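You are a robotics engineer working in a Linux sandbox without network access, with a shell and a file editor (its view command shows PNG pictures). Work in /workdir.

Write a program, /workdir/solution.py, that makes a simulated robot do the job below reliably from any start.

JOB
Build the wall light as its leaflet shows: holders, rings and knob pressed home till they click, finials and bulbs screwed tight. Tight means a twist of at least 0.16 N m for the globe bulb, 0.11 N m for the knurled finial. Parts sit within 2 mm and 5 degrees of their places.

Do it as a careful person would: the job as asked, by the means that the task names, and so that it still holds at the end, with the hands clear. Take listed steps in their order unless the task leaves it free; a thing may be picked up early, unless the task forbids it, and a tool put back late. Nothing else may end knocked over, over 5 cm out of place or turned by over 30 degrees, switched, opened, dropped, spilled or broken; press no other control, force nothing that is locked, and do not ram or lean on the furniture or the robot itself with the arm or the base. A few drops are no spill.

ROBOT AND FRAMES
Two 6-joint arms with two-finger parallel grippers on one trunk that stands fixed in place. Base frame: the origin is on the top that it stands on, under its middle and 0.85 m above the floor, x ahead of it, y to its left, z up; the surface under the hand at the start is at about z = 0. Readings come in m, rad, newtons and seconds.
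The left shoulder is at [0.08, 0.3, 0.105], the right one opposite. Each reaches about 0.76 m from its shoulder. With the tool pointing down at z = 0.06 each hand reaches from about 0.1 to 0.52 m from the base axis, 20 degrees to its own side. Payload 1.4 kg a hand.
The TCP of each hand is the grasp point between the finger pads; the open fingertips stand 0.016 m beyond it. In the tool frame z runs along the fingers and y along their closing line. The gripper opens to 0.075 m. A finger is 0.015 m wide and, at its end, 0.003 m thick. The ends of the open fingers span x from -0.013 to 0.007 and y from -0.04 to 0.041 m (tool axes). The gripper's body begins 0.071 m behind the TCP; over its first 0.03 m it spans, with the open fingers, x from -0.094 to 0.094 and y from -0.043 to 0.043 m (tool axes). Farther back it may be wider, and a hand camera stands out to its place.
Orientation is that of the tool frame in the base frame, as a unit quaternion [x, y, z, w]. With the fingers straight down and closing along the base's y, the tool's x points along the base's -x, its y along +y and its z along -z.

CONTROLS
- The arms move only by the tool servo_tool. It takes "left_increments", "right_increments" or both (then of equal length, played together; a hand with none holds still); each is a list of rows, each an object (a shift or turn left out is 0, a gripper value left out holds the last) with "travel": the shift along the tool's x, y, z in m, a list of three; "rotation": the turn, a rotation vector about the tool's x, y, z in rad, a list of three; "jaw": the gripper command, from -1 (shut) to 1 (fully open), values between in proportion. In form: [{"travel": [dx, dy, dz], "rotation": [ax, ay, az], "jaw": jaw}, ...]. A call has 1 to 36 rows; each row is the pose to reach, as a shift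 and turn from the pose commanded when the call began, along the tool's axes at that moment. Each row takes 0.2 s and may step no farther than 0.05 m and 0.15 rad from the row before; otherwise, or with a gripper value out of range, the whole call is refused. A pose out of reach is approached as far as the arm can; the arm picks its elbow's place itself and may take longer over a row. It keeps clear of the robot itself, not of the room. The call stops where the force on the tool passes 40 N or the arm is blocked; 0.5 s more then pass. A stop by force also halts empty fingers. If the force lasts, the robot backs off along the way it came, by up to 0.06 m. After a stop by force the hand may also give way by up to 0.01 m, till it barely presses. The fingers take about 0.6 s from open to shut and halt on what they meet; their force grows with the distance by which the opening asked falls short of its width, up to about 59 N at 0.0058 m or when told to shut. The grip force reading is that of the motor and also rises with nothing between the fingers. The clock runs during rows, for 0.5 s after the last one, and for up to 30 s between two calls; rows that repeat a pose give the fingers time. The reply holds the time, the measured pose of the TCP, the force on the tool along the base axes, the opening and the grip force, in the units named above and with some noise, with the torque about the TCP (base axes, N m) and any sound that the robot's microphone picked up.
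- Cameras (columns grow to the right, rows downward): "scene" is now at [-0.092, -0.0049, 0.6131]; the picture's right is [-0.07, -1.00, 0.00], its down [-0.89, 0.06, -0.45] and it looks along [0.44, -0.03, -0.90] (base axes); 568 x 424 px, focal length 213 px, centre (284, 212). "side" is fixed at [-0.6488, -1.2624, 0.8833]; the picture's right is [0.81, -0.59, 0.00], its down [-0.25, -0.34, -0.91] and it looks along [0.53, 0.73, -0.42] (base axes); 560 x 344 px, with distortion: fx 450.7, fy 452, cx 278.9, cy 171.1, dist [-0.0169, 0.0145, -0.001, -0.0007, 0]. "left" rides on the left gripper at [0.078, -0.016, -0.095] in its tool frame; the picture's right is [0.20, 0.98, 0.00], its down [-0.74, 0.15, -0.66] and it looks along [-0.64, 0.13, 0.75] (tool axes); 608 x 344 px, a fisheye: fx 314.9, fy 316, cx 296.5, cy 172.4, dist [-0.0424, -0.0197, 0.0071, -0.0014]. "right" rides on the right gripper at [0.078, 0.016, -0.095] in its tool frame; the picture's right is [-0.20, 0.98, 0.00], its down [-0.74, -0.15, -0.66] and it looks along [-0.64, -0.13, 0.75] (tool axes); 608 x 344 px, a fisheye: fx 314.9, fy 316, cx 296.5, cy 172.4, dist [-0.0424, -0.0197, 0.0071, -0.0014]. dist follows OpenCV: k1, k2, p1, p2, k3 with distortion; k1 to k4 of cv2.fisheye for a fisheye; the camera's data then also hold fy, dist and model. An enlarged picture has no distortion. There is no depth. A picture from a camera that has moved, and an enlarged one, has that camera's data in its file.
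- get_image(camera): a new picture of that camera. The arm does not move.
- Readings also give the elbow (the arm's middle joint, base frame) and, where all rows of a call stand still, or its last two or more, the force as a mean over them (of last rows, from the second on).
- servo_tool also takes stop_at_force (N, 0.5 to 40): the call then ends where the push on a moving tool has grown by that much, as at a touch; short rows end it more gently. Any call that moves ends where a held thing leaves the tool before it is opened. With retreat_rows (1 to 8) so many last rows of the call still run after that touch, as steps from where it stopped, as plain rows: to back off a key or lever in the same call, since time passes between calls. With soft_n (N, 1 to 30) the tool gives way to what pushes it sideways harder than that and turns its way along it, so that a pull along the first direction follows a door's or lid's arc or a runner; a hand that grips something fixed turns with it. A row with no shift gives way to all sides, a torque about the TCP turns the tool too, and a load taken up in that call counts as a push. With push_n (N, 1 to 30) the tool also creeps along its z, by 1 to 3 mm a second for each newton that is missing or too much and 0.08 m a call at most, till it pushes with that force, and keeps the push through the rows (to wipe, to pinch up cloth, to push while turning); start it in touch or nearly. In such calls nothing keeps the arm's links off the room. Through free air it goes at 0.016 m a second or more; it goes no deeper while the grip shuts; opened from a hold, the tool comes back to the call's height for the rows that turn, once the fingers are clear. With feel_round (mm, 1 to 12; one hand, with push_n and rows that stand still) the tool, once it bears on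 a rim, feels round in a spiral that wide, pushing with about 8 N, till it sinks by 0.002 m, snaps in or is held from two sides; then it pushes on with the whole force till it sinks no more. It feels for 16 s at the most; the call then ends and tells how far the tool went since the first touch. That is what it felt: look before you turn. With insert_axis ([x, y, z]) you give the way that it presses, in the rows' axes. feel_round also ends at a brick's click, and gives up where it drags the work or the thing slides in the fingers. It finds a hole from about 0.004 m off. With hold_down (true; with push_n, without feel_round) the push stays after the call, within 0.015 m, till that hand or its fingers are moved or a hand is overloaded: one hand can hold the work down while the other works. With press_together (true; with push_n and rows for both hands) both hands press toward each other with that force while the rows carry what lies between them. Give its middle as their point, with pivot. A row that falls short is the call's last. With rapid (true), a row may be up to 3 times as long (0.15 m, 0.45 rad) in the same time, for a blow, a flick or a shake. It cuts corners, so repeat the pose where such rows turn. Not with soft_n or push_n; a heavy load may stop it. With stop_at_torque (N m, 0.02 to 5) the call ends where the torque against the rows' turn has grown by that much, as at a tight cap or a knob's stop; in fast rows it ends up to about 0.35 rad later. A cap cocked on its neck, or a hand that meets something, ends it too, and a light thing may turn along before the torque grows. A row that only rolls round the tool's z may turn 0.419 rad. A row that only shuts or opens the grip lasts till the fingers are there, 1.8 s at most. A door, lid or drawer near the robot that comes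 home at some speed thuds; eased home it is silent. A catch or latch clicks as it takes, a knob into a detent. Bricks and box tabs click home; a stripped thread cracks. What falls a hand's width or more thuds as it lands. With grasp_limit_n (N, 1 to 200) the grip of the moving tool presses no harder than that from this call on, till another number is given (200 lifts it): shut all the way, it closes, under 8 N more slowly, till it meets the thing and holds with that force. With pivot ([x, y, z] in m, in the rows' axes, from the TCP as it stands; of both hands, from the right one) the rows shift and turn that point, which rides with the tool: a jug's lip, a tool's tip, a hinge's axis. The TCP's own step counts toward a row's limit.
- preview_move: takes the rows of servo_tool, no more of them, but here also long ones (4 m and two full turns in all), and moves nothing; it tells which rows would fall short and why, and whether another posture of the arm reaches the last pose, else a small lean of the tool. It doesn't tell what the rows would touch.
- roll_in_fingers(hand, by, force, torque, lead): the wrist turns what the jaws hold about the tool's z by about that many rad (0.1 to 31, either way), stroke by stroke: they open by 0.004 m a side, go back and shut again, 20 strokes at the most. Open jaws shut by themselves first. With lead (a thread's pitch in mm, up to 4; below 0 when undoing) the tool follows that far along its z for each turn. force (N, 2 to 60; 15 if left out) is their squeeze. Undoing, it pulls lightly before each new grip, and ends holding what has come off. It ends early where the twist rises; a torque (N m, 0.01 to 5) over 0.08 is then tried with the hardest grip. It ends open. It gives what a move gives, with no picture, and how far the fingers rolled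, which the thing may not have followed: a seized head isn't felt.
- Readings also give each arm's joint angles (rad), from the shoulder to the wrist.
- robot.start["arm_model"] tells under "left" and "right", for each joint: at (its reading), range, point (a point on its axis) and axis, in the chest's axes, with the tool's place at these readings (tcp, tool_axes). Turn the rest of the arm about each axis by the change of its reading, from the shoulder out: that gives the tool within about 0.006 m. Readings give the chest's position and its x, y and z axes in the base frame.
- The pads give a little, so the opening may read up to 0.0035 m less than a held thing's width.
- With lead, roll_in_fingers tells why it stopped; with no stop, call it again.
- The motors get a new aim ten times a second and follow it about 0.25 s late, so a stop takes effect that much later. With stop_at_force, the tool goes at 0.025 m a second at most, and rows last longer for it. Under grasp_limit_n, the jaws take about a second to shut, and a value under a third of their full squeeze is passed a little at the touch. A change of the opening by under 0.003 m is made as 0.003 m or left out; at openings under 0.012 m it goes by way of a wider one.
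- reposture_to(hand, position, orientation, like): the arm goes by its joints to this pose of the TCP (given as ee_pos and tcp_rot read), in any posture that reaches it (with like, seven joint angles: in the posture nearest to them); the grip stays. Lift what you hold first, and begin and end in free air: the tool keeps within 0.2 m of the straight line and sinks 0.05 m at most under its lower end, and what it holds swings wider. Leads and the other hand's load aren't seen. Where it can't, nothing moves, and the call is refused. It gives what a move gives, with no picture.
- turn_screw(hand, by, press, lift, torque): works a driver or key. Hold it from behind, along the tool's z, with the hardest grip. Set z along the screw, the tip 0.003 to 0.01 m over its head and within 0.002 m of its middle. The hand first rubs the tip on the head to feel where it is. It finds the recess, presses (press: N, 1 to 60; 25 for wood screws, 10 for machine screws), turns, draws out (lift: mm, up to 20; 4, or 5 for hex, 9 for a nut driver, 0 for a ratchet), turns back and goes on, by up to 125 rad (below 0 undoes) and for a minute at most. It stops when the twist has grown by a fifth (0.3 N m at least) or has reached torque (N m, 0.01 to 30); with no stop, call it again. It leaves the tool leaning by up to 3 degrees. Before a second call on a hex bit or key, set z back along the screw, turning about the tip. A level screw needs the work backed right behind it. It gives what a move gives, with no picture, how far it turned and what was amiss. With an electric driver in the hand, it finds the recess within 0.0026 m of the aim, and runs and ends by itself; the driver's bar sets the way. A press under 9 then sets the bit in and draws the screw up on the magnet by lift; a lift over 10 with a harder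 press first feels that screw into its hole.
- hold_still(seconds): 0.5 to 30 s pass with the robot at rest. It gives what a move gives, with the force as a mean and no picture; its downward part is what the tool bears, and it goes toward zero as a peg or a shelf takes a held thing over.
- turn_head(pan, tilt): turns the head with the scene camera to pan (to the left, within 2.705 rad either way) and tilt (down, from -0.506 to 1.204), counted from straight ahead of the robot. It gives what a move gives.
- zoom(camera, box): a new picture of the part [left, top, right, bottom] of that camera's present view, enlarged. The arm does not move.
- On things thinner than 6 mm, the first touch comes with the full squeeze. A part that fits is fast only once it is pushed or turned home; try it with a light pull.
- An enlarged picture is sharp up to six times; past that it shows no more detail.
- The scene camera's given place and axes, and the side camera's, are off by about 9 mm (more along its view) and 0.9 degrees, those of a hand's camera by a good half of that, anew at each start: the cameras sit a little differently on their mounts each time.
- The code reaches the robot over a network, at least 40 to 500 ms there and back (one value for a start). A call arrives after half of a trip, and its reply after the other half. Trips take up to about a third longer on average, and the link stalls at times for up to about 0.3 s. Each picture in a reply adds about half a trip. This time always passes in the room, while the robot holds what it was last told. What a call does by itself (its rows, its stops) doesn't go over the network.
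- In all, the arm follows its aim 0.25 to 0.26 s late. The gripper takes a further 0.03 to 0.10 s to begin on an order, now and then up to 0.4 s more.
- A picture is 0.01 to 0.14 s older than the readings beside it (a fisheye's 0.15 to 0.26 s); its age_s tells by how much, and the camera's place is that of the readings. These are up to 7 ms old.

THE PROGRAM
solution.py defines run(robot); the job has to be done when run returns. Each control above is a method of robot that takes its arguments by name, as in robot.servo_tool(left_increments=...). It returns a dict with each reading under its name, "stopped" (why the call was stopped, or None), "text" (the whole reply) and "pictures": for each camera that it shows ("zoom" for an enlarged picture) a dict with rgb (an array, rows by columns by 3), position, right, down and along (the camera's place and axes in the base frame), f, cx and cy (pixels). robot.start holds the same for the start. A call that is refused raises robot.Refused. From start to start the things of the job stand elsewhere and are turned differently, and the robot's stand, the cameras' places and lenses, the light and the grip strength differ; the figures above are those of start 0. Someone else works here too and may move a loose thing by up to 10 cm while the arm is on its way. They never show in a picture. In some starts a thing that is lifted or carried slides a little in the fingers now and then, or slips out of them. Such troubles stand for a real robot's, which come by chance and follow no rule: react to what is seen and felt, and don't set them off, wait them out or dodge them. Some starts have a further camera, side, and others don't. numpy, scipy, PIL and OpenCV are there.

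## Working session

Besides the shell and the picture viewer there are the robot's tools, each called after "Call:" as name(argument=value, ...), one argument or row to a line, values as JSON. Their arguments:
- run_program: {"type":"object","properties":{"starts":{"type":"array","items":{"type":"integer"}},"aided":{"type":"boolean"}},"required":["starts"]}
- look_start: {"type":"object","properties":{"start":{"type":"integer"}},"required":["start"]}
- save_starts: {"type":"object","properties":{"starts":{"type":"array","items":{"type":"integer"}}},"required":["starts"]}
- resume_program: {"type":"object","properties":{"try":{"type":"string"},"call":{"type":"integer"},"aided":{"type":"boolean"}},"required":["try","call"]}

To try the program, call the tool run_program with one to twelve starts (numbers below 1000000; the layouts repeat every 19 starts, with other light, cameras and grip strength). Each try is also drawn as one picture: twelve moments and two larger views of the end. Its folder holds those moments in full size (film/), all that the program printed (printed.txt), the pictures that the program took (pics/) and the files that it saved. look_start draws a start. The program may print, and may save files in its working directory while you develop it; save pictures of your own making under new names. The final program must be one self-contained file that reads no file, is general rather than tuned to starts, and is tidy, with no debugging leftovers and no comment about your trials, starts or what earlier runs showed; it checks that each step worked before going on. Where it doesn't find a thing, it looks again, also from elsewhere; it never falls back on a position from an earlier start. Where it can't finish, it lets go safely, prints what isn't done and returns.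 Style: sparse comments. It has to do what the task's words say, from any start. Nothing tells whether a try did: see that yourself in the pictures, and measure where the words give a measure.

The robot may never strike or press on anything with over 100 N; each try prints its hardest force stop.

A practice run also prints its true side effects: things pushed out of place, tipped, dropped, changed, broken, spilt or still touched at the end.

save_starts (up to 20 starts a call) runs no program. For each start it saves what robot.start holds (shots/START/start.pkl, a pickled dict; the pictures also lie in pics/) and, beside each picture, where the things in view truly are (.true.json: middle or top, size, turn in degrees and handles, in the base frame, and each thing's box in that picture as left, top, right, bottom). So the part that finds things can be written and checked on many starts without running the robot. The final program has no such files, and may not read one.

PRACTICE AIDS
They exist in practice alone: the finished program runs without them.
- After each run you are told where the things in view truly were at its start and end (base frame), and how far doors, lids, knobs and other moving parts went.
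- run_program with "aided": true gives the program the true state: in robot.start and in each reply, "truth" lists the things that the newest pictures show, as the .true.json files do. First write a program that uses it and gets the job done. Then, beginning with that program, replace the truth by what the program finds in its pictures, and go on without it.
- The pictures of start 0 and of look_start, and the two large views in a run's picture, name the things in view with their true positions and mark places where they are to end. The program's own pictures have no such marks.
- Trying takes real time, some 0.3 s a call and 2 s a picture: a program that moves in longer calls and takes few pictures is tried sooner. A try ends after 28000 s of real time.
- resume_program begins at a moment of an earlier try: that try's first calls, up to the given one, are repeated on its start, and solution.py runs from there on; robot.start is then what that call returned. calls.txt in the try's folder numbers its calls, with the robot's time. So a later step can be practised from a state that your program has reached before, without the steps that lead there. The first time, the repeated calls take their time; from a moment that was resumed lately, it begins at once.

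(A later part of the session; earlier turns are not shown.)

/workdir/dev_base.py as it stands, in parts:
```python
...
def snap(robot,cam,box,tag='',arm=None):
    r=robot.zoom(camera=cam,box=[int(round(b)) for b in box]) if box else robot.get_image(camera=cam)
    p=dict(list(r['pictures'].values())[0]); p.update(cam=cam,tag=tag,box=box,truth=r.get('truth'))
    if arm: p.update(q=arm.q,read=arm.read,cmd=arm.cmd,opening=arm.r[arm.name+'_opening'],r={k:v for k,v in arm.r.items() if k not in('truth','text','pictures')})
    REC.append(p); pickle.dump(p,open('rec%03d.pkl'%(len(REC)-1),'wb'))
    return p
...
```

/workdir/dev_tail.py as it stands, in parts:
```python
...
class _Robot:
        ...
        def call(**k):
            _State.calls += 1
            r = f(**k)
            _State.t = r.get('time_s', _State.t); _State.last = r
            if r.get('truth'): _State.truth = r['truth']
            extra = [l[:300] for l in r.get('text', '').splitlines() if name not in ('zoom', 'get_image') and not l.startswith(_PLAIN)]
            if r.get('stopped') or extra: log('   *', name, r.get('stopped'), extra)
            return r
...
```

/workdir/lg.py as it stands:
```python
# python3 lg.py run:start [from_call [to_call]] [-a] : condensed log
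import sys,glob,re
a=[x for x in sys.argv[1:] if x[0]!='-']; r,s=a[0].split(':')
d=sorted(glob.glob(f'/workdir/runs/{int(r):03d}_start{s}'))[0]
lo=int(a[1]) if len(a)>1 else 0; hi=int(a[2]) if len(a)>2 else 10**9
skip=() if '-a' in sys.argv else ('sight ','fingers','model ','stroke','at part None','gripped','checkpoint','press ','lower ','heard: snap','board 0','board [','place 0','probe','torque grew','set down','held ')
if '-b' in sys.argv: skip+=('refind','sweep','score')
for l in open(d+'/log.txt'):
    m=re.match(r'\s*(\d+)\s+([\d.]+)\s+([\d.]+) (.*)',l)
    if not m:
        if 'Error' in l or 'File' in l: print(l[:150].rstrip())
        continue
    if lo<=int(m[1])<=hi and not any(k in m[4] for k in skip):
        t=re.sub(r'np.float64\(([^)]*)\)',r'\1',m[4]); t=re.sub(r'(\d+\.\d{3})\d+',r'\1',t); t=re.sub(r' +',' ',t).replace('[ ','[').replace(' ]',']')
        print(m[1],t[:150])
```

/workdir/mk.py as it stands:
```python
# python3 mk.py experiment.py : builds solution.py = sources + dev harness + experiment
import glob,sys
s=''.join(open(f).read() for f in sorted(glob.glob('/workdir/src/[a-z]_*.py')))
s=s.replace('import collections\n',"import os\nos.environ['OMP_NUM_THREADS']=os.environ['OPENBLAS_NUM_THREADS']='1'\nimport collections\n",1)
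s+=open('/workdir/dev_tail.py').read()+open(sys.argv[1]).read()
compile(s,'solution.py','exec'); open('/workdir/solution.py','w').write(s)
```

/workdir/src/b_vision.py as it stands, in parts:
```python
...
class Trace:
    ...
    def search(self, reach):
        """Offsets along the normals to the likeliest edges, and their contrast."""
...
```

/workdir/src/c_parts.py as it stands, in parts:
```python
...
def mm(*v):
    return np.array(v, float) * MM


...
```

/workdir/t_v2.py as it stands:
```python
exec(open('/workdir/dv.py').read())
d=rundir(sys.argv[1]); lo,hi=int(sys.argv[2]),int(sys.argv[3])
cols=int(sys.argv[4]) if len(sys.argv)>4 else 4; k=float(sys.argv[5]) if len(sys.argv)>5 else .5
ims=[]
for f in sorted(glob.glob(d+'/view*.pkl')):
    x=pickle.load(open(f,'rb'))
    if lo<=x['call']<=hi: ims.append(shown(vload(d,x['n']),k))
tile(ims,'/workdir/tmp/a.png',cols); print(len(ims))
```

Call:
run_program(
  starts=[29,30,31,32,33,34,35,36,37],
)

```text
start 29: the program ran to its end; ended at 158 s after 81 calls; force stops 0; side effects: none; picture: runs/032_start29/film.png
truly, at the start (base frame, m): light backboard middle [0.319, 0.288, 0.027], turned -92.0 degrees; rosette middle [0.305, 0.505, 0.011], turned -90.0 degrees; amber shade middle [0.238, 0.076, 0.012], turned -90.0 degrees; rosette middle [0.305, 0.583, 0.011], turned -90.0 degrees; amber shade middle [0.257, -0.011, 0.012], turned 93.0 degrees; rosette middle [0.323, 0.679, 0.011], turned 16.0 degrees; amber shade middle [0.238, -0.1, 0.012], turned -90.0 degrees; cover plate middle [0.408, 0.59, 0.013], turned -90.0 degrees; lamp holder middle [0.148, 0.458, 0.013], turned -126.0 degrees; shade ring middle [0.325, 0.066, 0.013], turned -43.0 degrees; globe bulb middle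 [0.44, 0.107, 0.023], turned 63.0 degrees; lamp holder middle [0.124, 0.533, 0.013], turned -54.0 degrees; shade ring middle [0.318, -0.004, 0.013], turned -90.0 degrees; globe bulb middle [0.396, -0.008, 0.042], turned -90.0 degrees; lamp holder middle [0.177, 0.632, 0.013], turned 89.0 degrees; shade ring middle [0.318, -0.084, 0.013], turned -90.0 degrees
truly, at the end (base frame, m): light backboard middle [0.319, 0.288, 0.027], turned -92.0 degrees; rosette middle [0.305, 0.505, 0.011], turned -90.0 degrees; amber shade middle [0.238, 0.076, 0.012], turned -90.0 degrees; rosette middle [0.305, 0.583, 0.011], turned -90.0 degrees; amber shade middle [0.257, -0.011, 0.012], turned 93.0 degrees; rosette middle [0.323, 0.679, 0.011], turned 16.0 degrees; amber shade middle [0.238, -0.1, 0.012], turned -90.0 degrees; cover plate middle [0.408, 0.59, 0.013], turned -90.0 degrees; lamp holder middle [0.148, 0.458, 0.013], turned -126.0 degrees; shade ring middle [0.325, 0.066, 0.013], turned -43.0 degrees; globe bulb middle [0.44, 0.107, 0.023], turned 63.0 degrees; lamp holder middle [0.124, 0.533, 0.013], turned -54.0 degrees; shade ring middle [0.318, -0.004, 0.013], turned -90.0 degrees; globe bulb middle [0.396, -0.008, 0.042], turned -90.0 degrees; lamp holder middle [0.177, 0.632, 0.013], turned 89.0 degrees; shade ring middle [0.318, -0.084, 0.013], turned -90.0 degrees

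start 30: the program ran to its end; ended at 163 s after 79 calls; force stops 0; side effects: none; picture: runs/032_start30/film.png
truly, at the start (base frame, m): light backboard middle [0.283, 0.189, 0.027], turned 37.0 degrees; rosette middle [0.305, 0.405, 0.011], turned -90.0 degrees; amber shade middle [0.238, -0.024, 0.012], turned -90.0 degrees; rosette middle [0.305, 0.483, 0.011], turned -90.0 degrees; amber shade middle [0.243, -0.125, 0.012], turned -5.0 degrees; rosette middle [0.305, 0.561, 0.011], turned -90.0 degrees; amber shade middle [0.238, -0.2, 0.012], turned -90.0 degrees; cover plate middle [0.408, 0.49, 0.013], turned -90.0 degrees; lamp holder middle [0.106, 0.531, 0.013], turned -166.0 degrees; shade ring middle [0.318, -0.024, 0.013], turned -90.0 degrees; globe bulb middle [0.377, -0.002, 0.028], turned -86.0 degrees; lamp holder middle [0.077, 0.599, 0.013], turned -41.0 degrees; shade ring middle [0.311, -0.118, 0.013], turned 96.0 degrees; globe bulb middle [0.396, -0.108, 0.042], turned -90.0 degrees; lamp holder middle [0.235, 0.518, 0.031], turned -90.0 degrees; shade ring middle [0.318, -0.184, 0.013], turned -90.0 degrees
truly, at the end (base frame, m): light backboard middle [0.283, 0.189, 0.027], turned 37.0 degrees; rosette middle [0.305, 0.405, 0.011], turned -90.0 degrees; amber shade middle [0.238, -0.024, 0.012], turned -90.0 degrees; rosette middle [0.305, 0.483, 0.011], turned -90.0 degrees; amber shade middle [0.243, -0.125, 0.012], turned -5.0 degrees; rosette middle [0.305, 0.561, 0.011], turned -90.0 degrees; amber shade middle [0.238, -0.2, 0.012], turned -90.0 degrees; cover plate middle [0.408, 0.49, 0.013], turned -90.0 degrees; lamp holder middle [0.106, 0.531, 0.013], turned -166.0 degrees; shade ring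 middle [0.318, -0.024, 0.013], turned -90.0 degrees; globe bulb middle [0.377, -0.002, 0.028], turned -86.0 degrees; lamp holder middle [0.077, 0.599, 0.013], turned -41.0 degrees; shade ring middle [0.311, -0.118, 0.013], turned 96.0 degrees; globe bulb middle [0.396, -0.108, 0.042], turned -90.0 degrees; lamp holder middle [0.235, 0.518, 0.031], turned -90.0 degrees; shade ring middle [0.318, -0.184, 0.013], turned -90.0 degrees

start 31: the program ran to its end; ended at 186 s after 81 calls; force stops 0; side effects: none; picture: runs/032_start31/film.png
truly, at the start (base frame, m): light backboard middle [0.292, 0.292, 0.027], turned 54.0 degrees; rosette middle [0.305, 0.505, 0.011], turned -90.0 degrees; amber shade middle [0.238, 0.076, 0.012], turned -90.0 degrees; rosette middle [0.295, 0.593, 0.011], turned -65.0 degrees; amber shade middle [0.238, -0.012, 0.012], turned -90.0 degrees; rosette middle [0.259, 0.684, 0.011], turned -149.0 degrees; amber shade middle [0.238, -0.1, 0.012], turned -90.0 degrees; cover plate middle [0.408, 0.59, 0.013], turned -90.0 degrees; lamp holder middle [0.073, 0.531, 0.013], turned -28.0 degrees; shade ring middle [0.316, 0.077, 0.013], turned -88.0 degrees; globe bulb middle [0.356, 0.083, 0.025], turned 146.0 degrees; lamp holder middle [0.174, 0.561, 0.012], turned 163.0 degrees; shade ring middle [0.306, 0.018, 0.013], turned 9.0 degrees; globe bulb middle [0.423, -0.017, 0.027], turned 77.0 degrees; lamp holder middle [0.242, 0.635, 0.017], turned 57.0 degrees; shade ring middle [0.323, -0.07, 0.013], turned 147.0 degrees
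truly, at the end (base frame, m): light backboard middle [0.292, 0.292, 0.027], turned 54.0 degrees; rosette middle [0.305, 0.505, 0.011], turned -90.0 degrees; amber shade middle [0.238, 0.076, 0.012], turned -90.0 degrees; rosette middle [0.295, 0.593, 0.011], turned -65.0 degrees; amber shade middle [0.238, -0.012, 0.012], turned -90.0 degrees; rosette middle [0.259, 0.684, 0.011], turned -149.0 degrees; amber shade middle [0.238, -0.1, 0.012], turned -90.0 degrees; cover plate middle [0.408, 0.59, 0.013], turned -90.0 degrees; lamp holder middle [0.073, 0.531, 0.013], turned -28.0 degrees; shade ring middle [0.316, 0.077, 0.013], turned -88.0 degrees; globe bulb middle [0.356, 0.083, 0.025], turned 146.0 degrees; lamp holder middle [0.174, 0.561, 0.012], turned 163.0 degrees; shade ring middle [0.306, 0.018, 0.013], turned 9.0 degrees; globe bulb middle [0.423, -0.017, 0.027], turned 77.0 degrees; lamp holder middle [0.242, 0.635, 0.017], turned 57.0 degrees; shade ring middle [0.323, -0.07, 0.013], turned 147.0 degrees

start 32: the program ran to its end; ended at 275 s after 137 calls; force stops 0; side effects: none; picture: runs/032_start32/film.png
truly, at the start (base frame, m): light backboard middle [0.274, 0.208, 0.027], turned 159.0 degrees; rosette middle [0.305, 0.405, 0.011], turned -90.0 degrees; amber shade middle [0.238, -0.024, 0.012], turned -90.0 degrees; rosette middle [0.305, 0.483, 0.011], turned -90.0 degrees; amber shade middle [0.238, -0.112, 0.012], turned -90.0 degrees; rosette middle [0.235, 0.475, 0.011], turned -160.0 degrees; amber shade middle [0.238, -0.2, 0.012], turned -90.0 degrees; cover plate middle [0.408, 0.49, 0.013], turned -90.0 degrees; lamp holder middle [0.096, 0.455, 0.012], turned 166.0 degrees; shade ring middle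 [0.31, -0.032, 0.013], turned -31.0 degrees; globe bulb middle [0.396, -0.024, 0.042], turned -90.0 degrees; lamp holder middle [0.23, 0.573, 0.018], turned -51.0 degrees; shade ring middle [0.308, -0.091, 0.013], turned -10.0 degrees; globe bulb middle [0.426, -0.112, 0.024], turned 61.0 degrees; lamp holder middle [0.137, 0.55, 0.013], turned -144.0 degrees; shade ring middle [0.318, -0.184, 0.013], turned -90.0 degrees
truly, at the end (base frame, m): light backboard middle [0.274, 0.208, 0.027], turned 159.0 degrees; rosette middle [0.305, 0.405, 0.011], turned -90.0 degrees; amber shade middle [0.238, -0.024, 0.012], turned -90.0 degrees; rosette middle [0.305, 0.483, 0.011], turned -90.0 degrees; amber shade middle [0.238, -0.112, 0.012], turned -90.0 degrees; rosette middle [0.235, 0.475, 0.011], turned -160.0 degrees; amber shade middle [0.238, -0.2, 0.012], turned -90.0 degrees; cover plate middle [0.408, 0.49, 0.013], turned -90.0 degrees; lamp holder middle [0.096, 0.455, 0.012], turned 166.0 degrees; shade ring middle [0.31, -0.032, 0.013], turned -31.0 degrees; globe bulb middle [0.396, -0.024, 0.042], turned -90.0 degrees; lamp holder middle [0.23, 0.573, 0.018], turned -51.0 degrees; shade ring middle [0.308, -0.091, 0.013], turned -10.0 degrees; globe bulb middle [0.426, -0.112, 0.024], turned 61.0 degrees; lamp holder middle [0.137, 0.55, 0.013], turned -144.0 degrees; shade ring middle [0.318, -0.184, 0.013], turned -90.0 degrees

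start 33: the program ran to its end; ended at 206 s after 109 calls; force stops 0; side effects: none; picture: runs/032_start33/film.png
truly, at the start (base frame, m): light backboard middle [0.309, 0.187, 0.027], turned 149.0 degrees; rosette middle [0.292, 0.408, 0.011], turned -168.0 degrees; amber shade middle [0.253, -0.005, 0.012], turned 10.0 degrees; rosette middle [0.317, 0.486, 0.011], turned -63.0 degrees; amber shade middle [0.245, -0.084, 0.012], turned -87.0 degrees; rosette middle [0.305, 0.561, 0.011], turned -90.0 degrees; amber shade middle [0.249, -0.172, 0.012], turned -87.0 degrees; cover plate middle [0.408, 0.49, 0.013], turned -90.0 degrees; lamp holder middle [0.138, 0.474, 0.013], turned 100.0 degrees; shade ring middle [0.321, 0.007, 0.013], turned -87.0 degrees; globe bulb middle [0.412, 0.037, 0.024], turned 121.0 degrees; lamp holder middle [0.147, 0.547, 0.013], turned 12.0 degrees; shade ring middle [0.317, -0.084, 0.013], turned -14.0 degrees; globe bulb middle [0.403, -0.073, 0.042], turned -87.0 degrees; lamp holder middle [0.15, 0.392, 0.013], turned -55.0 degrees; shade ring middle [0.318, -0.157, 0.013], turned -135.0 degrees
truly, at the end (base frame, m): light backboard middle [0.309, 0.187, 0.027], turned 149.0 degrees; rosette middle [0.292, 0.408, 0.011], turned -168.0 degrees; amber shade middle [0.253, -0.005, 0.012], turned 10.0 degrees; rosette middle [0.317, 0.486, 0.011], turned -63.0 degrees; amber shade middle [0.245, -0.084, 0.012], turned -87.0 degrees; rosette middle [0.305, 0.561, 0.011], turned -90.0 degrees; amber shade middle [0.249, -0.172, 0.012], turned -87.0 degrees; cover plate middle [0.408, 0.49, 0.013], turned -90.0 degrees; lamp holder middle [0.138, 0.474, 0.013], turned 100.0 degrees; shade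 ring middle [0.321, 0.007, 0.013], turned -87.0 degrees; globe bulb middle [0.412, 0.037, 0.024], turned 121.0 degrees; lamp holder middle [0.147, 0.547, 0.013], turned 12.0 degrees; shade ring middle [0.317, -0.084, 0.013], turned -14.0 degrees; globe bulb middle [0.403, -0.073, 0.042], turned -87.0 degrees; lamp holder middle [0.15, 0.392, 0.013], turned -55.0 degrees; shade ring middle [0.318, -0.157, 0.013], turned -135.0 degrees

start 34: the program ran to its end; ended at 266 s after 132 calls; force stops 0; side effects: none; picture: runs/032_start34/film.png
truly, at the start (base frame, m): light backboard middle [0.31, 0.053, 0.027], turned -8.0 degrees; rosette middle [0.28, 0.249, 0.011], turned 179.0 degrees; amber shade middle [0.241, -0.156, 0.012], turned -88.0 degrees; rosette middle [0.241, 0.38, 0.011], turned 59.0 degrees; amber shade middle [0.245, -0.244, 0.012], turned -88.0 degrees; rosette middle [0.322, 0.346, 0.011], turned 104.0 degrees; amber shade middle [0.249, -0.332, 0.012], turned -88.0 degrees; cover plate middle [0.408, 0.34, 0.013], turned -90.0 degrees; lamp holder middle [0.178, 0.205, 0.013], turned -78.0 degrees; shade ring middle [0.33, -0.134, 0.013], turned 32.0 degrees; globe bulb middle [0.399, -0.149, 0.042], turned -88.0 degrees; lamp holder middle [0.235, 0.308, 0.031], turned -90.0 degrees; shade ring middle [0.345, -0.201, 0.013], turned -90.0 degrees; globe bulb middle [0.403, -0.233, 0.042], turned -88.0 degrees; lamp holder middle [0.113, 0.482, 0.012], turned -27.0 degrees; shade ring middle [0.345, -0.322, 0.013], turned 137.0 degrees
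truly, at the end (base frame, m): light backboard middle [0.31, 0.053, 0.027], turned -8.0 degrees; rosette middle [0.28, 0.249, 0.011], turned 179.0 degrees; amber shade middle [0.241, -0.156, 0.012], turned -88.0 degrees; rosette middle [0.241, 0.38, 0.011], turned 59.0 degrees; amber shade middle [0.245, -0.244, 0.012], turned -88.0 degrees; rosette middle [0.322, 0.346, 0.011], turned 104.0 degrees; amber shade middle [0.249, -0.332, 0.012], turned -88.0 degrees; cover plate middle [0.408, 0.34, 0.013], turned -90.0 degrees; lamp holder middle [0.178, 0.205, 0.013], turned -78.0 degrees; shade ring middle [0.33, -0.134, 0.013], turned 32.0 degrees; globe bulb middle [0.399, -0.149, 0.042], turned -88.0 degrees; lamp holder middle [0.235, 0.308, 0.031], turned -90.0 degrees; shade ring middle [0.345, -0.201, 0.013], turned -90.0 degrees; globe bulb middle [0.403, -0.233, 0.042], turned -88.0 degrees; lamp holder middle [0.113, 0.482, 0.012], turned -27.0 degrees; shade ring middle [0.345, -0.322, 0.013], turned 137.0 degrees

start 35: the program ran to its end; ended at 205 s after 103 calls; force stops 0; side effects: none; picture: runs/032_start35/film.png
truly, at the start (base frame, m): light backboard middle [0.348, 0.301, 0.027], turned -89.0 degrees; rosette middle [0.304, 0.486, 0.011], turned -48.0 degrees; amber shade middle [0.238, 0.076, 0.012], turned -90.0 degrees; rosette middle [0.305, 0.583, 0.011], turned -90.0 degrees; amber shade middle [0.238, -0.012, 0.012], turned -90.0 degrees; rosette middle [0.321, 0.688, 0.011], turned -47.0 degrees; amber shade middle [0.238, -0.1, 0.012], turned -90.0 degrees; cover plate middle [0.408, 0.59, 0.013], turned -90.0 degrees; lamp holder middle [0.103, 0.478, 0.013], turned -54.0 degrees; shade ring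 middle [0.317, 0.1, 0.013], turned -45.0 degrees; globe bulb middle [0.396, 0.076, 0.042], turned -90.0 degrees; lamp holder middle [0.085, 0.642, 0.013], turned 18.0 degrees; shade ring middle [0.336, 0.011, 0.013], turned -12.0 degrees; globe bulb middle [0.434, -0.035, 0.024], turned -95.0 degrees; lamp holder middle [0.135, 0.55, 0.013], turned -156.0 degrees; shade ring middle [0.331, -0.056, 0.013], turned 39.0 degrees
truly, at the end (base frame, m): light backboard middle [0.348, 0.301, 0.027], turned -89.0 degrees; rosette middle [0.304, 0.486, 0.011], turned -48.0 degrees; amber shade middle [0.238, 0.076, 0.012], turned -90.0 degrees; rosette middle [0.305, 0.583, 0.011], turned -90.0 degrees; amber shade middle [0.238, -0.012, 0.012], turned -90.0 degrees; rosette middle [0.321, 0.688, 0.011], turned -47.0 degrees; amber shade middle [0.238, -0.1, 0.012], turned -90.0 degrees; cover plate middle [0.408, 0.59, 0.013], turned -90.0 degrees; lamp holder middle [0.103, 0.478, 0.013], turned -54.0 degrees; shade ring middle [0.317, 0.1, 0.013], turned -45.0 degrees; globe bulb middle [0.396, 0.076, 0.042], turned -90.0 degrees; lamp holder middle [0.085, 0.642, 0.013], turned 18.0 degrees; shade ring middle [0.336, 0.011, 0.013], turned -12.0 degrees; globe bulb middle [0.434, -0.035, 0.024], turned -95.0 degrees; lamp holder middle [0.135, 0.55, 0.013], turned -156.0 degrees; shade ring middle [0.331, -0.056, 0.013], turned 39.0 degrees

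start 36: the program ran to its end; ended at 172 s after 79 calls; force stops 0; side effects: none; picture: runs/032_start36/film.png
truly, at the start (base frame, m): light backboard middle [0.308, 0.086, 0.027], turned -60.0 degrees; rosette middle [0.326, 0.29, 0.011], turned 142.0 degrees; amber shade middle [0.238, -0.124, 0.012], turned -90.0 degrees; rosette middle [0.24, 0.431, 0.011], turned 117.0 degrees; amber shade middle [0.238, -0.212, 0.012], turned -90.0 degrees; rosette middle [0.332, 0.443, 0.011], turned -4.0 degrees; amber shade middle [0.238, -0.3, 0.012], turned -90.0 degrees; cover plate middle [0.408, 0.39, 0.013], turned -90.0 degrees; lamp holder middle [0.082, 0.436, 0.012], turned 152.0 degrees; shade ring middle [0.326, -0.133, 0.013], turned 71.0 degrees; globe bulb middle [0.396, -0.124, 0.042], turned -90.0 degrees; lamp holder middle [0.138, 0.283, 0.012], turned -18.0 degrees; shade ring middle [0.301, -0.19, 0.013], turned 167.0 degrees; globe bulb middle [0.437, -0.221, 0.024], turned 3.0 degrees; lamp holder middle [0.078, 0.516, 0.013], turned 8.0 degrees; shade ring middle [0.312, -0.309, 0.013], turned 23.0 degrees
truly, at the end (base frame, m): light backboard middle [0.308, 0.086, 0.027], turned -60.0 degrees; rosette middle [0.326, 0.29, 0.011], turned 142.0 degrees; amber shade middle [0.238, -0.124, 0.012], turned -90.0 degrees; rosette middle [0.24, 0.431, 0.011], turned 117.0 degrees; amber shade middle [0.238, -0.212, 0.012], turned -90.0 degrees; rosette middle [0.332, 0.443, 0.011], turned -4.0 degrees; amber shade middle [0.238, -0.3, 0.012], turned -90.0 degrees; cover plate middle [0.408, 0.39, 0.013], turned -90.0 degrees; lamp holder middle [0.082, 0.436, 0.012], turned 152.0 degrees; shade ring middle [0.326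, -0.133, 0.013], turned 71.0 degrees; globe bulb middle [0.396, -0.124, 0.042], turned -90.0 degrees; lamp holder middle [0.138, 0.283, 0.012], turned -18.0 degrees; shade ring middle [0.301, -0.19, 0.013], turned 167.0 degrees; globe bulb middle [0.437, -0.221, 0.024], turned 3.0 degrees; lamp holder middle [0.078, 0.516, 0.013], turned 8.0 degrees; shade ring middle [0.312, -0.309, 0.013], turned 23.0 degrees

start 37: the program ran to its end; ended at 172 s after 81 calls; force stops 0; side effects: none; picture: runs/032_start37/film.png
truly, at the start (base frame, m): light backboard middle [0.286, 0.313, 0.027], turned -156.0 degrees; rosette middle [0.305, 0.505, 0.011], turned -90.0 degrees; amber shade middle [0.243, 0.1, 0.012], turned -92.0 degrees; rosette middle [0.305, 0.583, 0.011], turned -90.0 degrees; amber shade middle [0.24, 0.012, 0.012], turned -92.0 degrees; rosette middle [0.305, 0.661, 0.011], turned -90.0 degrees; amber shade middle [0.237, -0.076, 0.012], turned -92.0 degrees; cover plate middle [0.408, 0.59, 0.013], turned -90.0 degrees; lamp holder middle [0.166, 0.593, 0.013], turned -95.0 degrees; shade ring middle [0.32, 0.122, 0.013], turned -80.0 degrees; globe bulb middle [0.401, 0.095, 0.042], turned -92.0 degrees; lamp holder middle [0.069, 0.669, 0.013], turned 110.0 degrees; shade ring middle [0.336, 0.039, 0.013], turned 116.0 degrees; globe bulb middle [0.398, 0.011, 0.042], turned -92.0 degrees; lamp holder middle [0.099, 0.53, 0.013], turned 52.0 degrees; shade ring middle [0.306, -0.046, 0.013], turned -156.0 degrees
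truly, at the end (base frame, m): light backboard middle [0.286, 0.313, 0.027], turned -156.0 degrees; rosette middle [0.305, 0.505, 0.011], turned -90.0 degrees; amber shade middle [0.243, 0.1, 0.012], turned -92.0 degrees; rosette middle [0.305, 0.583, 0.011], turned -90.0 degrees; amber shade middle [0.24, 0.012, 0.012], turned -92.0 degrees; rosette middle [0.305, 0.661, 0.011], turned -90.0 degrees; amber shade middle [0.237, -0.076, 0.012], turned -92.0 degrees; cover plate middle [0.408, 0.59, 0.013], turned -90.0 degrees; lamp holder middle [0.166, 0.593, 0.013], turned -95.0 degrees; shade ring middle [0.32, 0.122, 0.013], turned -80.0 degrees; globe bulb middle [0.401, 0.095, 0.042], turned -92.0 degrees; lamp holder middle [0.069, 0.669, 0.013], turned 110.0 degrees; shade ring middle [0.336, 0.039, 0.013], turned 116.0 degrees; globe bulb middle [0.398, 0.011, 0.042], turned -92.0 degrees; lamp holder middle [0.099, 0.53, 0.013], turned 52.0 degrees; shade ring middle [0.306, -0.046, 0.013], turned -156.0 degrees
```

View /workdir/tmp/a.png

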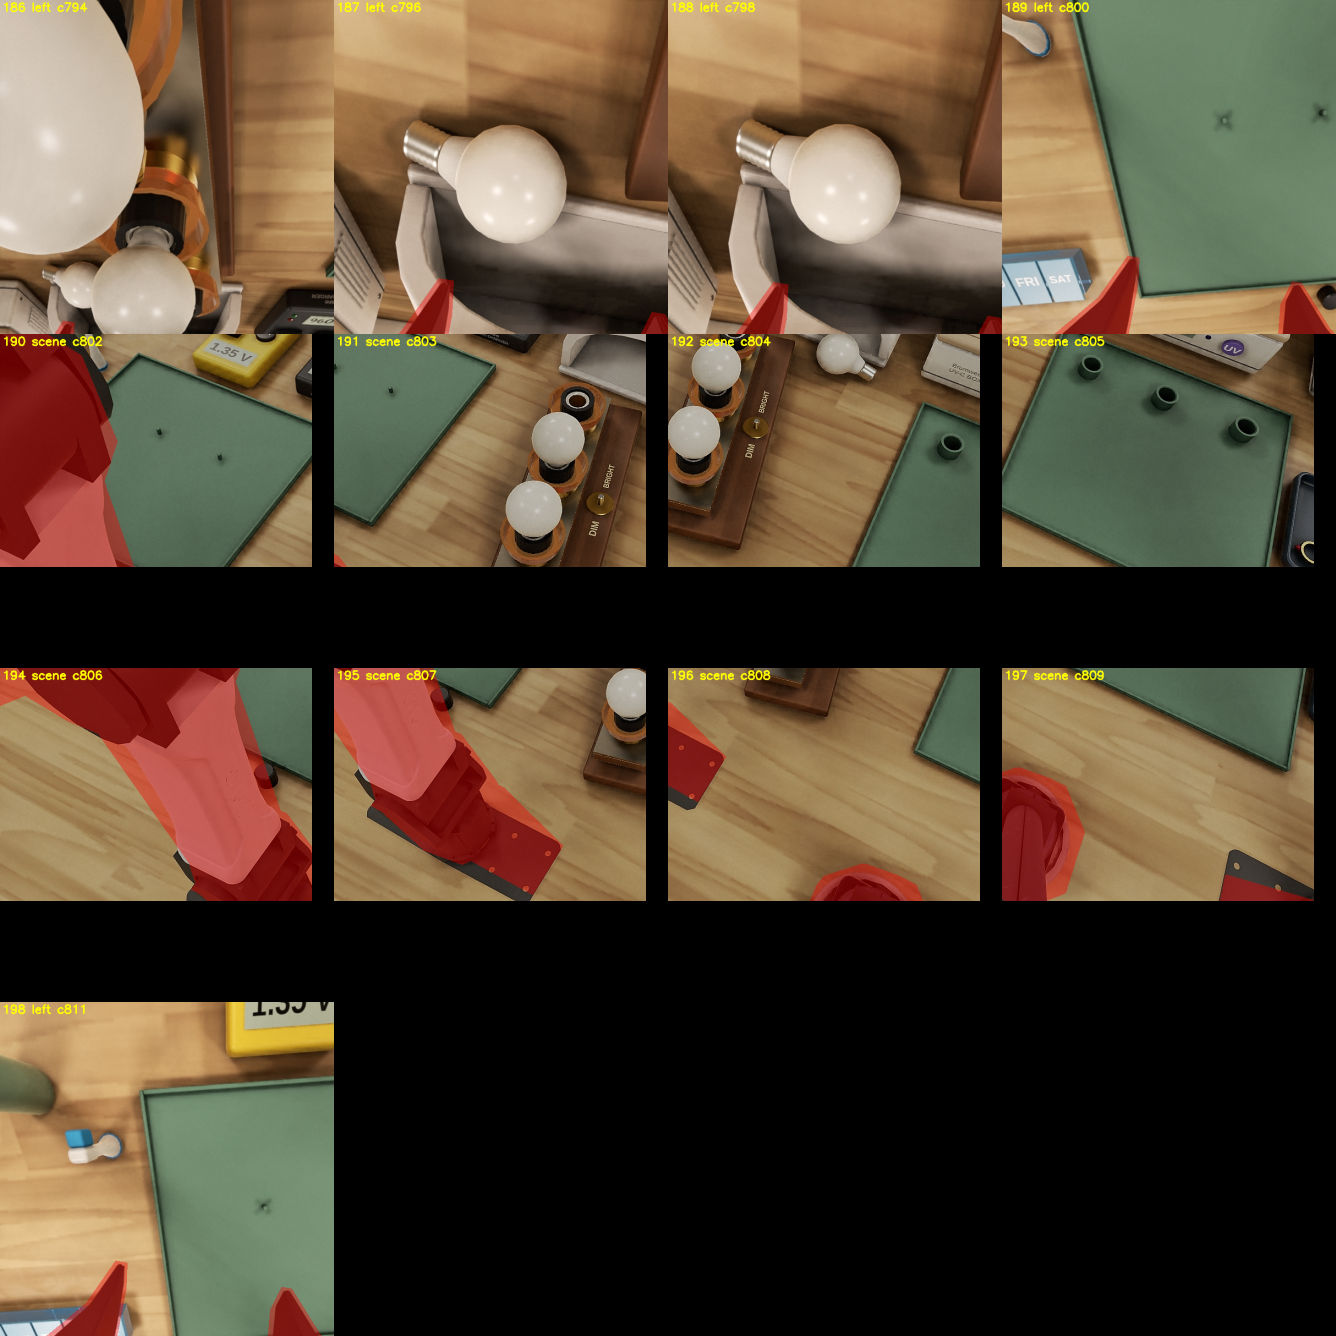

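```bash
cd /workdir
python3 lg.py 31:24 560 700 -a | grep -v "checkpoint\|lower \|gripped" | cut -c1-140 | head -90
```

```text
565 at part None [0.3 0.14 1.06] [0.2 1.8 0.3]
569 held ring 0.99 141 [0.47 -0.27 -0.09 -2.88 13.82 -0.01]
570 board 0.63 356 [0.48 0.57 -0.68 1.67 0.07 -4.64]
575 probe [1.5 0.34 17.12] [2.44 0.26 13.66] 13.800 [2.3 1.7 9.5]
577 probe [0.94 -0.03 16.96] [-0.05 0.13 2.36] 13.800 [0.3 0.1 2.4]
579 press 6 [0.22 0.35 1.41] [5.2 -0.8 9.4] 0.031
580 press 12 [0.21 0.49 0.65] [2.7 0.4 15.4] 0.031
581  * servo_tool None ['heard: snap']
581 press 18 [-0.18 0.81 -0.2] [-2.5 -0.6 15.2] 0.031
585 board 0.61 391 [-0.75 -0.31 -1.15 5.9 3.45 1.57]
585 place 0.96 180 [-0.08 0.28 0.85 -5.38 -1.33 0.]
585 DONE ring (-0.08, 0.013) 0.000
585 plan ring left direct cost 0.68 [332.05 -81.96 13.82] lean 0 0.20 0.050 0.32 0.050 [358.02 196.15 59.]
587 refind ring [0.88] [0.89 0.62 -2.77] [0. -0. 1.] True
591 at part None [0.46 0.1 -0.49] [1.2 -3.2 0.7]
595 held ring 0.99 136 [-0.44 -0.11 -2.1 -0.36 -0.53 -0.]
596 board 0.55 480 [1.09 0.44 -0.06 1.77 -2.22 2.99]
601 probe [-0.47 -0.41 16.34] [-0.14 1.16 1.88] 13.800 [-0.4 0.2 1.]
603 press 6 [0.35 0.98 0.6] [2.3 -1.8 5.7] 0.032
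604 press 12 [0.13 0.65 -0.18] [1.9 0. 14.6] 0.032
605 press 18 [-0.04 1.43 -0.45] [-2.7 0.1 16.7] 0.032
606  * servo_tool None ['heard: snap']
606 press 24 [0.23 1.26 -1.95] [-2.2 -0.3 20.7] 0.032
609  * servo_tool None ['heard: pop']
610 board 0.45 487 [-0.32 -0.14 0.12 1.7 -1.59 -0.52]
610 place 0.27 51 [0.39 -0.36 11.61 2.57 6.67 -0.]
610 DONE ring (0.0, 0.013) None
610 plan ring left direct cost 1.17 [316.57 -187.22 13.97] lean 24 0.13 0.050 0.32 0.050 [348.16 116.21 59.]
612 refind ring [0.86] [0.45 1.49 -4.32] [0. -0.01 1.] True
619 at part None [0.47 -0.73 20.4] [0.7 0.7 12.2]
620 plan ring left direct cost 1.49 [317.02 -185.73 9.65] lean 24 0.15 0.050 0.32 0.050 [348.16 116.21 59.]
622 refind ring [0.31] [0.34 -1.69 -0.] [0.01 -0.01 1.] True
626 plan ring left direct cost 1.20 [317.69 -187.12 14.72] lean 24 0.15 0.050 0.32 0.050 [348.16 116.21 59.]
630 refind ring [0.61] [1.28 0.22 -4.69] [-0. -0. 1.] True
637 at part None [-0.51 -1.02 19.93] [-2. 2.7 12.7]
638 plan ring left direct cost 1.67 [318.97 -186.89 10.04] lean 24 0.16 0.050 0.32 0.050 [348.16 116.21 59.]
640 refind ring [0.25] [0.16 -2.42 -1.37] [-0. -0.01 1.] True
649 plan ring left direct cost 1.20 [318.9 -191.07 13.92] lean 24 0.16 0.050 0.32 0.050 [348.16 116.21 59.]
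651 refind ring [0.53, 0.48] [0.16 1.95 -4.66] [0. -0. 1.] True
658 at part None [-0.84 1.87 18.6] [0.8 1.2 15.2]
659 plan ring left direct cost 1.87 [319.06 -189.12 9.25] lean 24 0.18 0.050 0.32 0.050 [348.16 116.21 59.]
661 refind ring [0.3] [1.28 -3.04 0.53] [0. -0. 1.] True
663  * reposture_to None ['heard: thud']
665 plan ring left direct cost 1.20 [320.99 -192.04 14.36] lean 24 0.15 0.050 0.32 0.050 [348.16 116.21 59.]
669 plan ring left direct cost 1.66 [320.99 -192.04 14.36] lean -24 0.46 0.050 0.78 0.050 [348.16 116.21 59.]
671 refind ring [0.96] [-0.64 -0.8 -4.78] [0. -0. 1.] True
676 at part None [-0.18 0.33 -1.82] [2.1 -7.3 0.6]
683 held ring 0.96 129 [0.6 -0.17 -0.11 0.84 -0.27 0.37]
684 board 0.62 384 [-0.27 -0.58 -0.74 -2.95 -1.71 -1.51]
689 probe [0.07 -0.3 16.84] [0.01 1.22 1.94] 13.800 [-0.8 -0.9 2.2]
691 press 6 [0.87 0.37 0.91] [0.5 -0.9 7.8] 0.033
692 press 12 [0.25 0.75 0.19] [-1.6 0.5 10.5] 0.033
693 press 18 [0.17 1.34 -0.96] [0.7 -0.3 18.2] 0.033
694 press 24 [-0.23 2.16 -2.] [-1.9 -0.5 22.6] 0.033
695 press 29 [-2.3 3.45 -6.65] [0.7 -1.7 25.7] 0.033
696 press 33 [-2.3 3.73 -7.32] [-2.6 0. 27.7] 0.033
700 board 0.44 316 [-0.43 -0. -1.03 -1.17 -4.24 2.52]
700 place 0.95 173 [0.35 -0.61 23.89 3.06 -0.1 -0.]
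700 FAILED ring (0.08, 0.013) 0.023
700 plan ring left direct cost 0.51 [347.99 117.25 90.89] lean 6 0.02 0.050 0.24 0.050 [347.99 117.25 59.]
```

```bash
cd /workdir && python3 t_v2.py 31:24 595 622 4 .55; grep -n "^ *60[5-9]\|^ *610" runs/031_start24/log.txt | cut -c1-200; sed -n 604,611p runs/031_start24/calls.txt | cut -c1-250
```

```text
5
328: 605 1401.1 120.2 press 18 [-0.04  1.43 -0.45] [-2.7  0.1 16.7] 0.0326
329: 606 1404.3 120.2    * servo_tool None ['heard: snap']
330: 606 1404.3 120.2 press 24 [ 0.23  1.26 -1.95] [-2.2 -0.3 20.7] 0.0326
331: 609 1414.3 120.2    * servo_tool None ['heard: pop']
332: 610 1414.3 120.7 board 0.45 487 [-0.32 -0.14  0.12  1.7  -1.59 -0.52]
333: 610 1414.3 120.7 place 0.27 51 [ 0.39 -0.36 11.61  2.57  6.67 -0.  ]
334: 610 1414.3 120.7 DONE ring (0.0, 0.013) None
335: 610 1414.3 120.8 == checkpoint ring1 call 610
336: 610 1414.3 123.9 plan ring left direct cost 1.17 [ 316.57 -187.22   13.97] lean 24 0.13 0.050 0.32 0.050 [348.16 116.21  59.  ]
604 1398.2 s servo_tool
605 1401.1 s servo_tool
606 1404.3 s servo_tool
607 1406.5 s servo_tool
608 1412.3 s servo_tool
609 1414.3 s servo_tool
610 1414.6 s zoom
611 1423.7 s servo_tool
```

View /workdir/tmp/a.png

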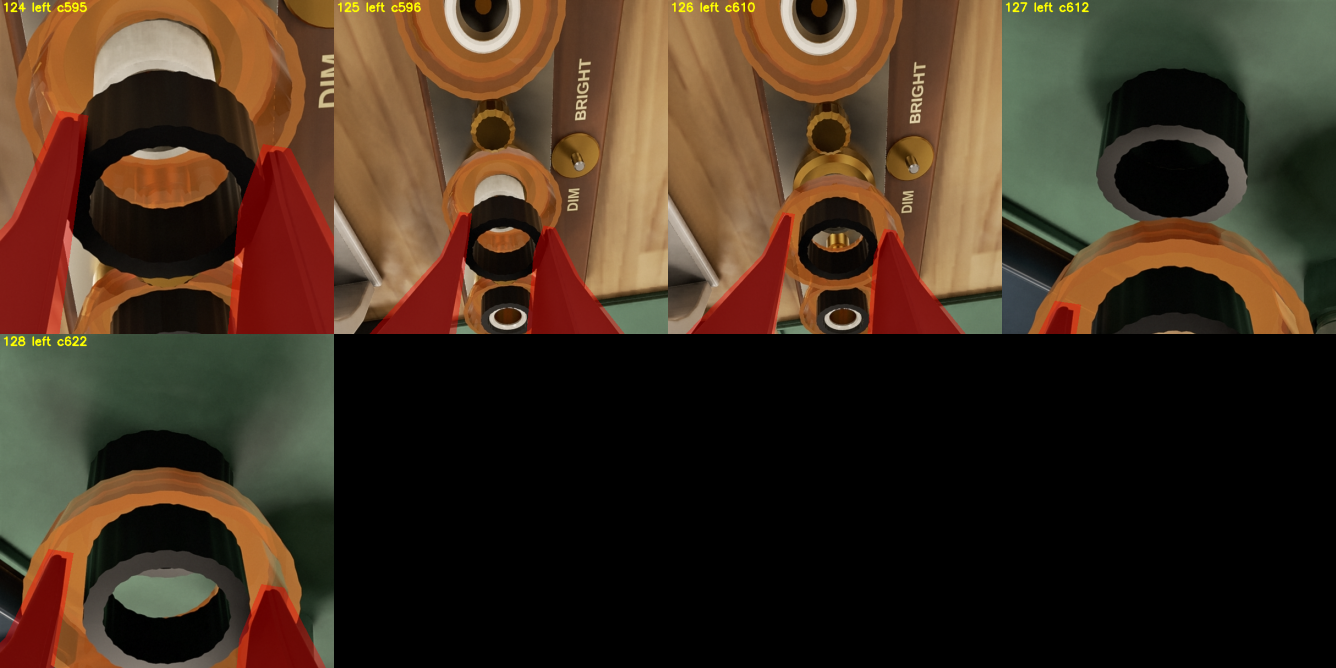

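```bash
cd /workdir && for s in 20 23; do grep -B9 -A6 "LOST" runs/031_start$s/log.txt | cut -c1-150; echo; done; grep -c gripped runs/031*/log.txt | tr '\n' ' '; grep -h "held " runs/031*/log.txt | awk '{print}' | python3 -c "
import sys,re
import numpy as np
for l in sys.stdin:
    m=re.search(r'held (\w+) (\S+) (\S+) \[(.*)\]',l)
    if not m: print(l.strip()); continue
    v=np.array(m[4].split(),float)
    if abs(v[:3]).max()>2.2 or abs(v[3:]).max()>60 or float(m[2])<.5: print(l.strip()[:120])
"
```

```text
  88  212.5  43.3 at part None [ 0.07 -0.43  0.02] [0.9 0.6 1.6]
  89  214.5  43.3 gripped 0.0238 26.2 [ 0.14 -1.67 -1.21]
  92  221.5  43.5 held holder 0.81 59 [-1.33 -0.03 -0.31  1.01 23.52 -1.37]
  95  227.6  43.5 set down [1.89 2.21 2.69] [-1.  -0.6  2.5]
  97  230.9  43.7 plan holder left direct cost 0.01 [162.07 558.53  25.3 ] lean 0 0.01 0.041 0.00 0.041 [213.92 271.99  22.2 ]
  99  234.4  43.9 refind holder [np.float64(0.94)] [-1.24 -0.05  0.14] [ 0. -0.  1.] True
 103  240.9  43.9 at part None [0.4  0.87 0.35] [-0.7  0.3  2.1]
 104  242.9  43.9 gripped 0.0242 31.3 [ 0.25  0.66 -0.58]
 106  247.5  44.0    * servo_tool stopped in row 5 (left hand): the held thing left the tool; the commanded pose is now the measured one ['stopped in 
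 107  248.5  44.0 LOST holder 0.0 [241.77 448.16 102.38]
 109  250.6  44.4 plan holder left direct cost 0.18 [222.55 498.34  31.35] lean 0 0.01 0.041 0.00 0.041 [213.92 271.99  22.2 ]
 111  253.7  44.7 refind holder [np.float64(0.48), np.float64(0.48)] [-0.61  0.37 -0.93] [-0.   -0.01  1.  ] True
 124  271.6  46.3 plan holder left direct cost 0.02 [222.03 499.88  32.07] lean 0 0.01 0.041 0.00 0.041 [213.92 271.99  22.2 ]
 126  276.7  46.5 refind holder [np.float64(0.63)] [ 0.14 -1.17 -1.5 ] [-0.   -0.01  1.  ] True
 131  284.1  46.5 at part None [-0.69 -0.34  0.4 ] [ 0.  -0.8  0.5]
 132  286.1  46.5 gripped 0.0242 31.5 [-0.73 -0.1  -0.5 ]

 727 1384.7 102.0 place 0.93 174 [ 0.05  0.04  0.57 -2.6   0.5   0.  ]
 727 1384.7 102.0 DONE ring (0.0, 0.013) 0.0005744538813740457
 727 1384.7 102.0 == checkpoint ring1 call 727
 727 1384.7 106.2 plan ring left direct cost 1.36 [317.47  81.64  12.29] lean 6 0.35 0.050 0.60 0.050 [213.17 308.86  59.  ]
 729 1392.2 106.4 refind ring [np.float64(0.72)] [-1.    0.65  0.24] [0. 0. 1.] True
 733 1397.7 106.4 at part None [-0.65  0.26 -0.86] [-0.9  0.7  1.4]
 734 1399.5 106.4 gripped 0.0322 30.2 [ 0.02  0.15 -1.29]
 737 1404.7 106.7 held ring 0.99 144 [ 0.35 -0.08  3.28  0.21  2.9  -0.02]
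 738 1409.0 106.8    * servo_tool stopped in row 16 (left hand): the held thing left the tool; the commanded pose is now the measured one ['stopped in
 739 1410.1 106.8 LOST ring 0.0 [208.37 306.56 113.67]
 796 1520.9 110.4 TROUBLE no ring is to be found
 796 1520.9 110.4     bulb [372.2 109.9  31.4] axis [ 0.79 -0.52  0.33] score 0.96 sharp 1709 
 796 1520.9 110.4     bulb [424.7 -53.4  31.6] axis [ 0.66  0.74 -0.1 ] score 0.90 sharp 1485 
 796 1520.9 110.4     bulb [347.9  42.9  31. ] axis [-0.28 -0.88  0.38] score 0.95 sharp 1503 
 796 1520.9 110.4     bulb [245.8 785.2  49.7] axis [ 0.01 -0.02  1.  ] score 0.38 sharp 1594 
 796 1520.9 110.4     finial [324.9 265.   69. ] axis [0. 0. 1.] score 0.88 sharp 7135 fitted

runs/031_start19/log.txt:5 runs/031_start20/log.txt:19 runs/031_start21/log.txt:13 runs/031_start22/log.txt:4 runs/031_start23/log.txt:20 runs/031_start24/log.txt:26 runs/031_start25/log.txt:32 runs/031_start26/log.txt:29 runs/031_start27/log.txt:25 runs/031_start28/log.txt:21 106  247.5  44.0    * servo_tool stopped in row 5 (left hand): the held thing left the tool; the commanded pose is now the measured one ['stopped in row 5 (left hand): the held thing left the tool; the commanded pose is now the measured one']
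135  291.7  46.7 held holder 0.45 44 [ 0.52 -0.24  2.43 -2.27 -9.55 -0.  ]
135  291.7  46.9 held holder 0.89 108 [ 0.01 -0.08 13.38  1.35  5.02  0.  ]
192  383.3  53.1 held holder 0.79 58 [ -1.25  -0.12  -2.21  -0.01 -24.64  -3.02]
208  407.3  54.4 held holder 0.79 58 [ -1.41  -0.36  -2.64  -0.02 -29.32 -14.65]
148  278.5  50.9 held holder 0.8 57 [ -0.69  -0.11  -2.7   -0.04 -13.85  -6.72]
164  298.5  52.4 held holder 0.81 59 [ -0.33  -0.12  -2.4    0.03 -13.68  -5.72]
195  338.4  55.6 held holder 0.81 58 [ -0.61  -0.13  -2.3   -0.01 -15.76  -5.76]
149  285.2  43.9 held holder 0.89 84 [-3.44  0.27 -0.04 -6.68 19.84  0.02]
216  397.4  54.9 held plate 0.66 225 [ 3.33 -0.3   4.65 -1.46 16.41 -3.41]
218  399.0  55.0 held plate 0.81 289 [ -2.13   0.06   2.54  -0.1  -10.66   2.81]
574 1137.2  73.2 held rosette 0.91 145 [-1.61  0.05 -2.86  1.87 -0.78 -0.  ]
602 1176.3  74.9 held rosette 0.91 159 [ 0.25  0.12  2.95 -3.89  0.51  0.03]
622 1208.1  77.0 held shade 0.5 85 [ -0.45   0.87  -2.12 -11.99 -62.66   0.1 ]
737 1404.7 106.7 held ring 0.99 144 [ 0.35 -0.08  3.28  0.21  2.9  -0.02]
738 1409.0 106.8    * servo_tool stopped in row 16 (left hand): the held thing left the tool; the commanded pose is now the measured one ['stopped in row 16 (left hand): the held thing left the tool; the commanded pose is now the measured one']
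154  340.1  48.3 held holder 0.71 65 [-1.46  0.09 -2.28  5.88  8.06 -0.04]
478 1166.9  96.1 held rosette 0.86 136 [-0.15 -0.12 -2.24 -4.43 -3.65  0.  ]
845 1929.1 188.7 held bulb 0.46 64 [ 0.02 -0.06 -0.56 -4.78  4.94  1.  ]
895 2062.8 192.2 held bulb 0.27 42 [-0.18  1.5   0.73 -5.73 -9.66  2.62]
895 2062.8 192.5 held bulb 0.37 48 [ 3.1  -0.21 -7.42 -1.72 34.73  0.78]
1172 2687.7 216.1 held knob 0.4 38 [ 1.83  1.2   0.68 -2.   42.84  1.92]
1172 2687.7 216.3 held knob 0.46 46 [  1.4    1.35   2.63   1.12 131.95  -0.9 ]
550  998.7  86.7 held holder 0.75 56 [-0.99 -0.01 -2.69  0.03 -8.56 -6.27]
121  261.3  40.5 held holder 0.7 69 [  0.61  -0.01   2.33   0.83 104.91   0.93]
183  366.6  48.1 held holder 0.8 78 [-2.4   0.43 -0.06  3.96 24.34 -0.01]
96  230.6  41.0 held holder 0.71 54 [-2.32  0.05 -1.24  4.54 10.44 -7.7 ]
506 1072.6  79.9 held finial 0.88 115 [ 1.2   0.03  2.3   0.4  11.31 -3.85]
308  523.6  96.3 held plate 0.83 277 [ 0.07 -0.03  2.38  2.82 -4.95  0.18]
492 1005.8 110.8 held rosette 0.99 156 [-0.92 -0.02 -2.95  2.29  3.74 -0.  ]
555 1094.3 116.8 held shade 0.52 88 [ -1.1    0.08  -2.42  -2.27 -55.73   0.01]
600 1159.6 121.6 held shade 0.74 119 [  1.1    0.06  -3.27  -2.44 -24.16   0.79]
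653 1241.5 135.4 held ring 0.95 128 [ 0.6  -0.06 -3.07  2.61  0.96  0.27]
703 1328.1 143.9 held bulb 0.47 65 [  0.29   0.01  -0.13  -0.34 -21.7    0.15]
754 1451.1 146.9 held bulb 0.38 47 [  1.78   0.05   0.6    5.75 -48.62  -4.15]
754 1451.1 147.2 held bulb 0.41 55 [  0.1    0.6    3.97   1.65 -48.79  -1.18]
```

```bash
cd /workdir
grep -l guard ex/*.py; cat $(grep -l guard ex/*.py | head -1); python3 t_guard2.py 2>&1 | tail -14
```

```text
ex/guard.py
import re
def develop(robot):
    arm = Arm(robot, 'left'); other = Arm(robot, 'right')
    other.follow([tucked(-1.3)])
    q0 = vec(0, 0.3, 1.3, 0.3, math.pi / 2, 0)
    arm.follow([vec(0, 0.2, 1.3, 1.3, math.pi / 2, 0), q0]); arm.relax()
    q0 = arm.chain.ik(arm.command); rng = np.random.default_rng(1); data = []
    def probe(tag, path):
        rows = []
        for q in path:
            v = untwist(inv(arm.command) @ arm.chain.fk(q)); rows.append({'travel': v[:3].tolist(), 'rotation': v[3:].tolist()})
        try: t = robot._r.preview_move(left_increments=rows)['text']
        except robot.Refused as e: t = 'refused ' + str(e)
        data.append((tag, np.array(path), t))
    lo, hi = arm.chain.low + .03, arm.chain.high - .03
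    t0 = time.time()
    for k in range(260):
        q = q0.copy(); q[3:] = rng.uniform(lo[3:], hi[3:]); q[3] = rng.uniform(0, hi[3]) if k % 4 else q[3]
        mid = q0.copy(); mid[5] = q[5]
        probe('wrist', [q0 + (mid - q0) * s for s in (0.25, .5, .75, 1)] + [mid + (q - mid) * s for s in np.linspace(0.3, 1, 30)])
    n = 0
    while n < 340:
        post = n % 4 == 0
        p = (vec(0, 0, 0) if post else vec(0.06, 0.3, 0)) + heading(rng.uniform(-0.3, 1.8) if post else rng.uniform(-1.8, 1.8)) * rng.uniform(0.04, 0.16) + EZ * rng.uniform(0.02, 0.2)
        T = tool_pose(p, rng.uniform(-4, 4), rng.normal() * 0.4); q = arm.chain.ik(T)
        if arm.chain.margin(q) < 0.03: continue
        mid = q0.copy(); mid[0] = q[0]; mid[5] = q[5]; mid[3] = 1.0
        probe('post' if post else 'base', [q0 + (mid - q0) * s for s in (0.25, .5, .75, 1)] + [mid + (q - mid) * s for s in np.r_[0.2, 0.4, np.linspace(0.55, 1, 30)]]); n += 1
    log(time.time() - t0)
    pickle.dump(data, open('guard.pkl', 'wb'))
[0.0601 0.3001 0.1051]
Traceback (most recent call last):
  File "/workdir/t_guard2.py", line 4, in <module>
    B=[parts(b) for _,a,b in rows]; A=[parts(a) for _,a,b in rows]
       ~~~~~^^^
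  File "<string>", line 6, in parts
ValueError: operands could not be broadcast together with shapes (114,4) (3,) 
```

```bash
cd /workdir && sed -e "s/^        probe('wrist'.*/        pass/" ex/guard.py > ex/guard2.py && python3 mk.py ex/guard2.py
```

```text
(no output)
```

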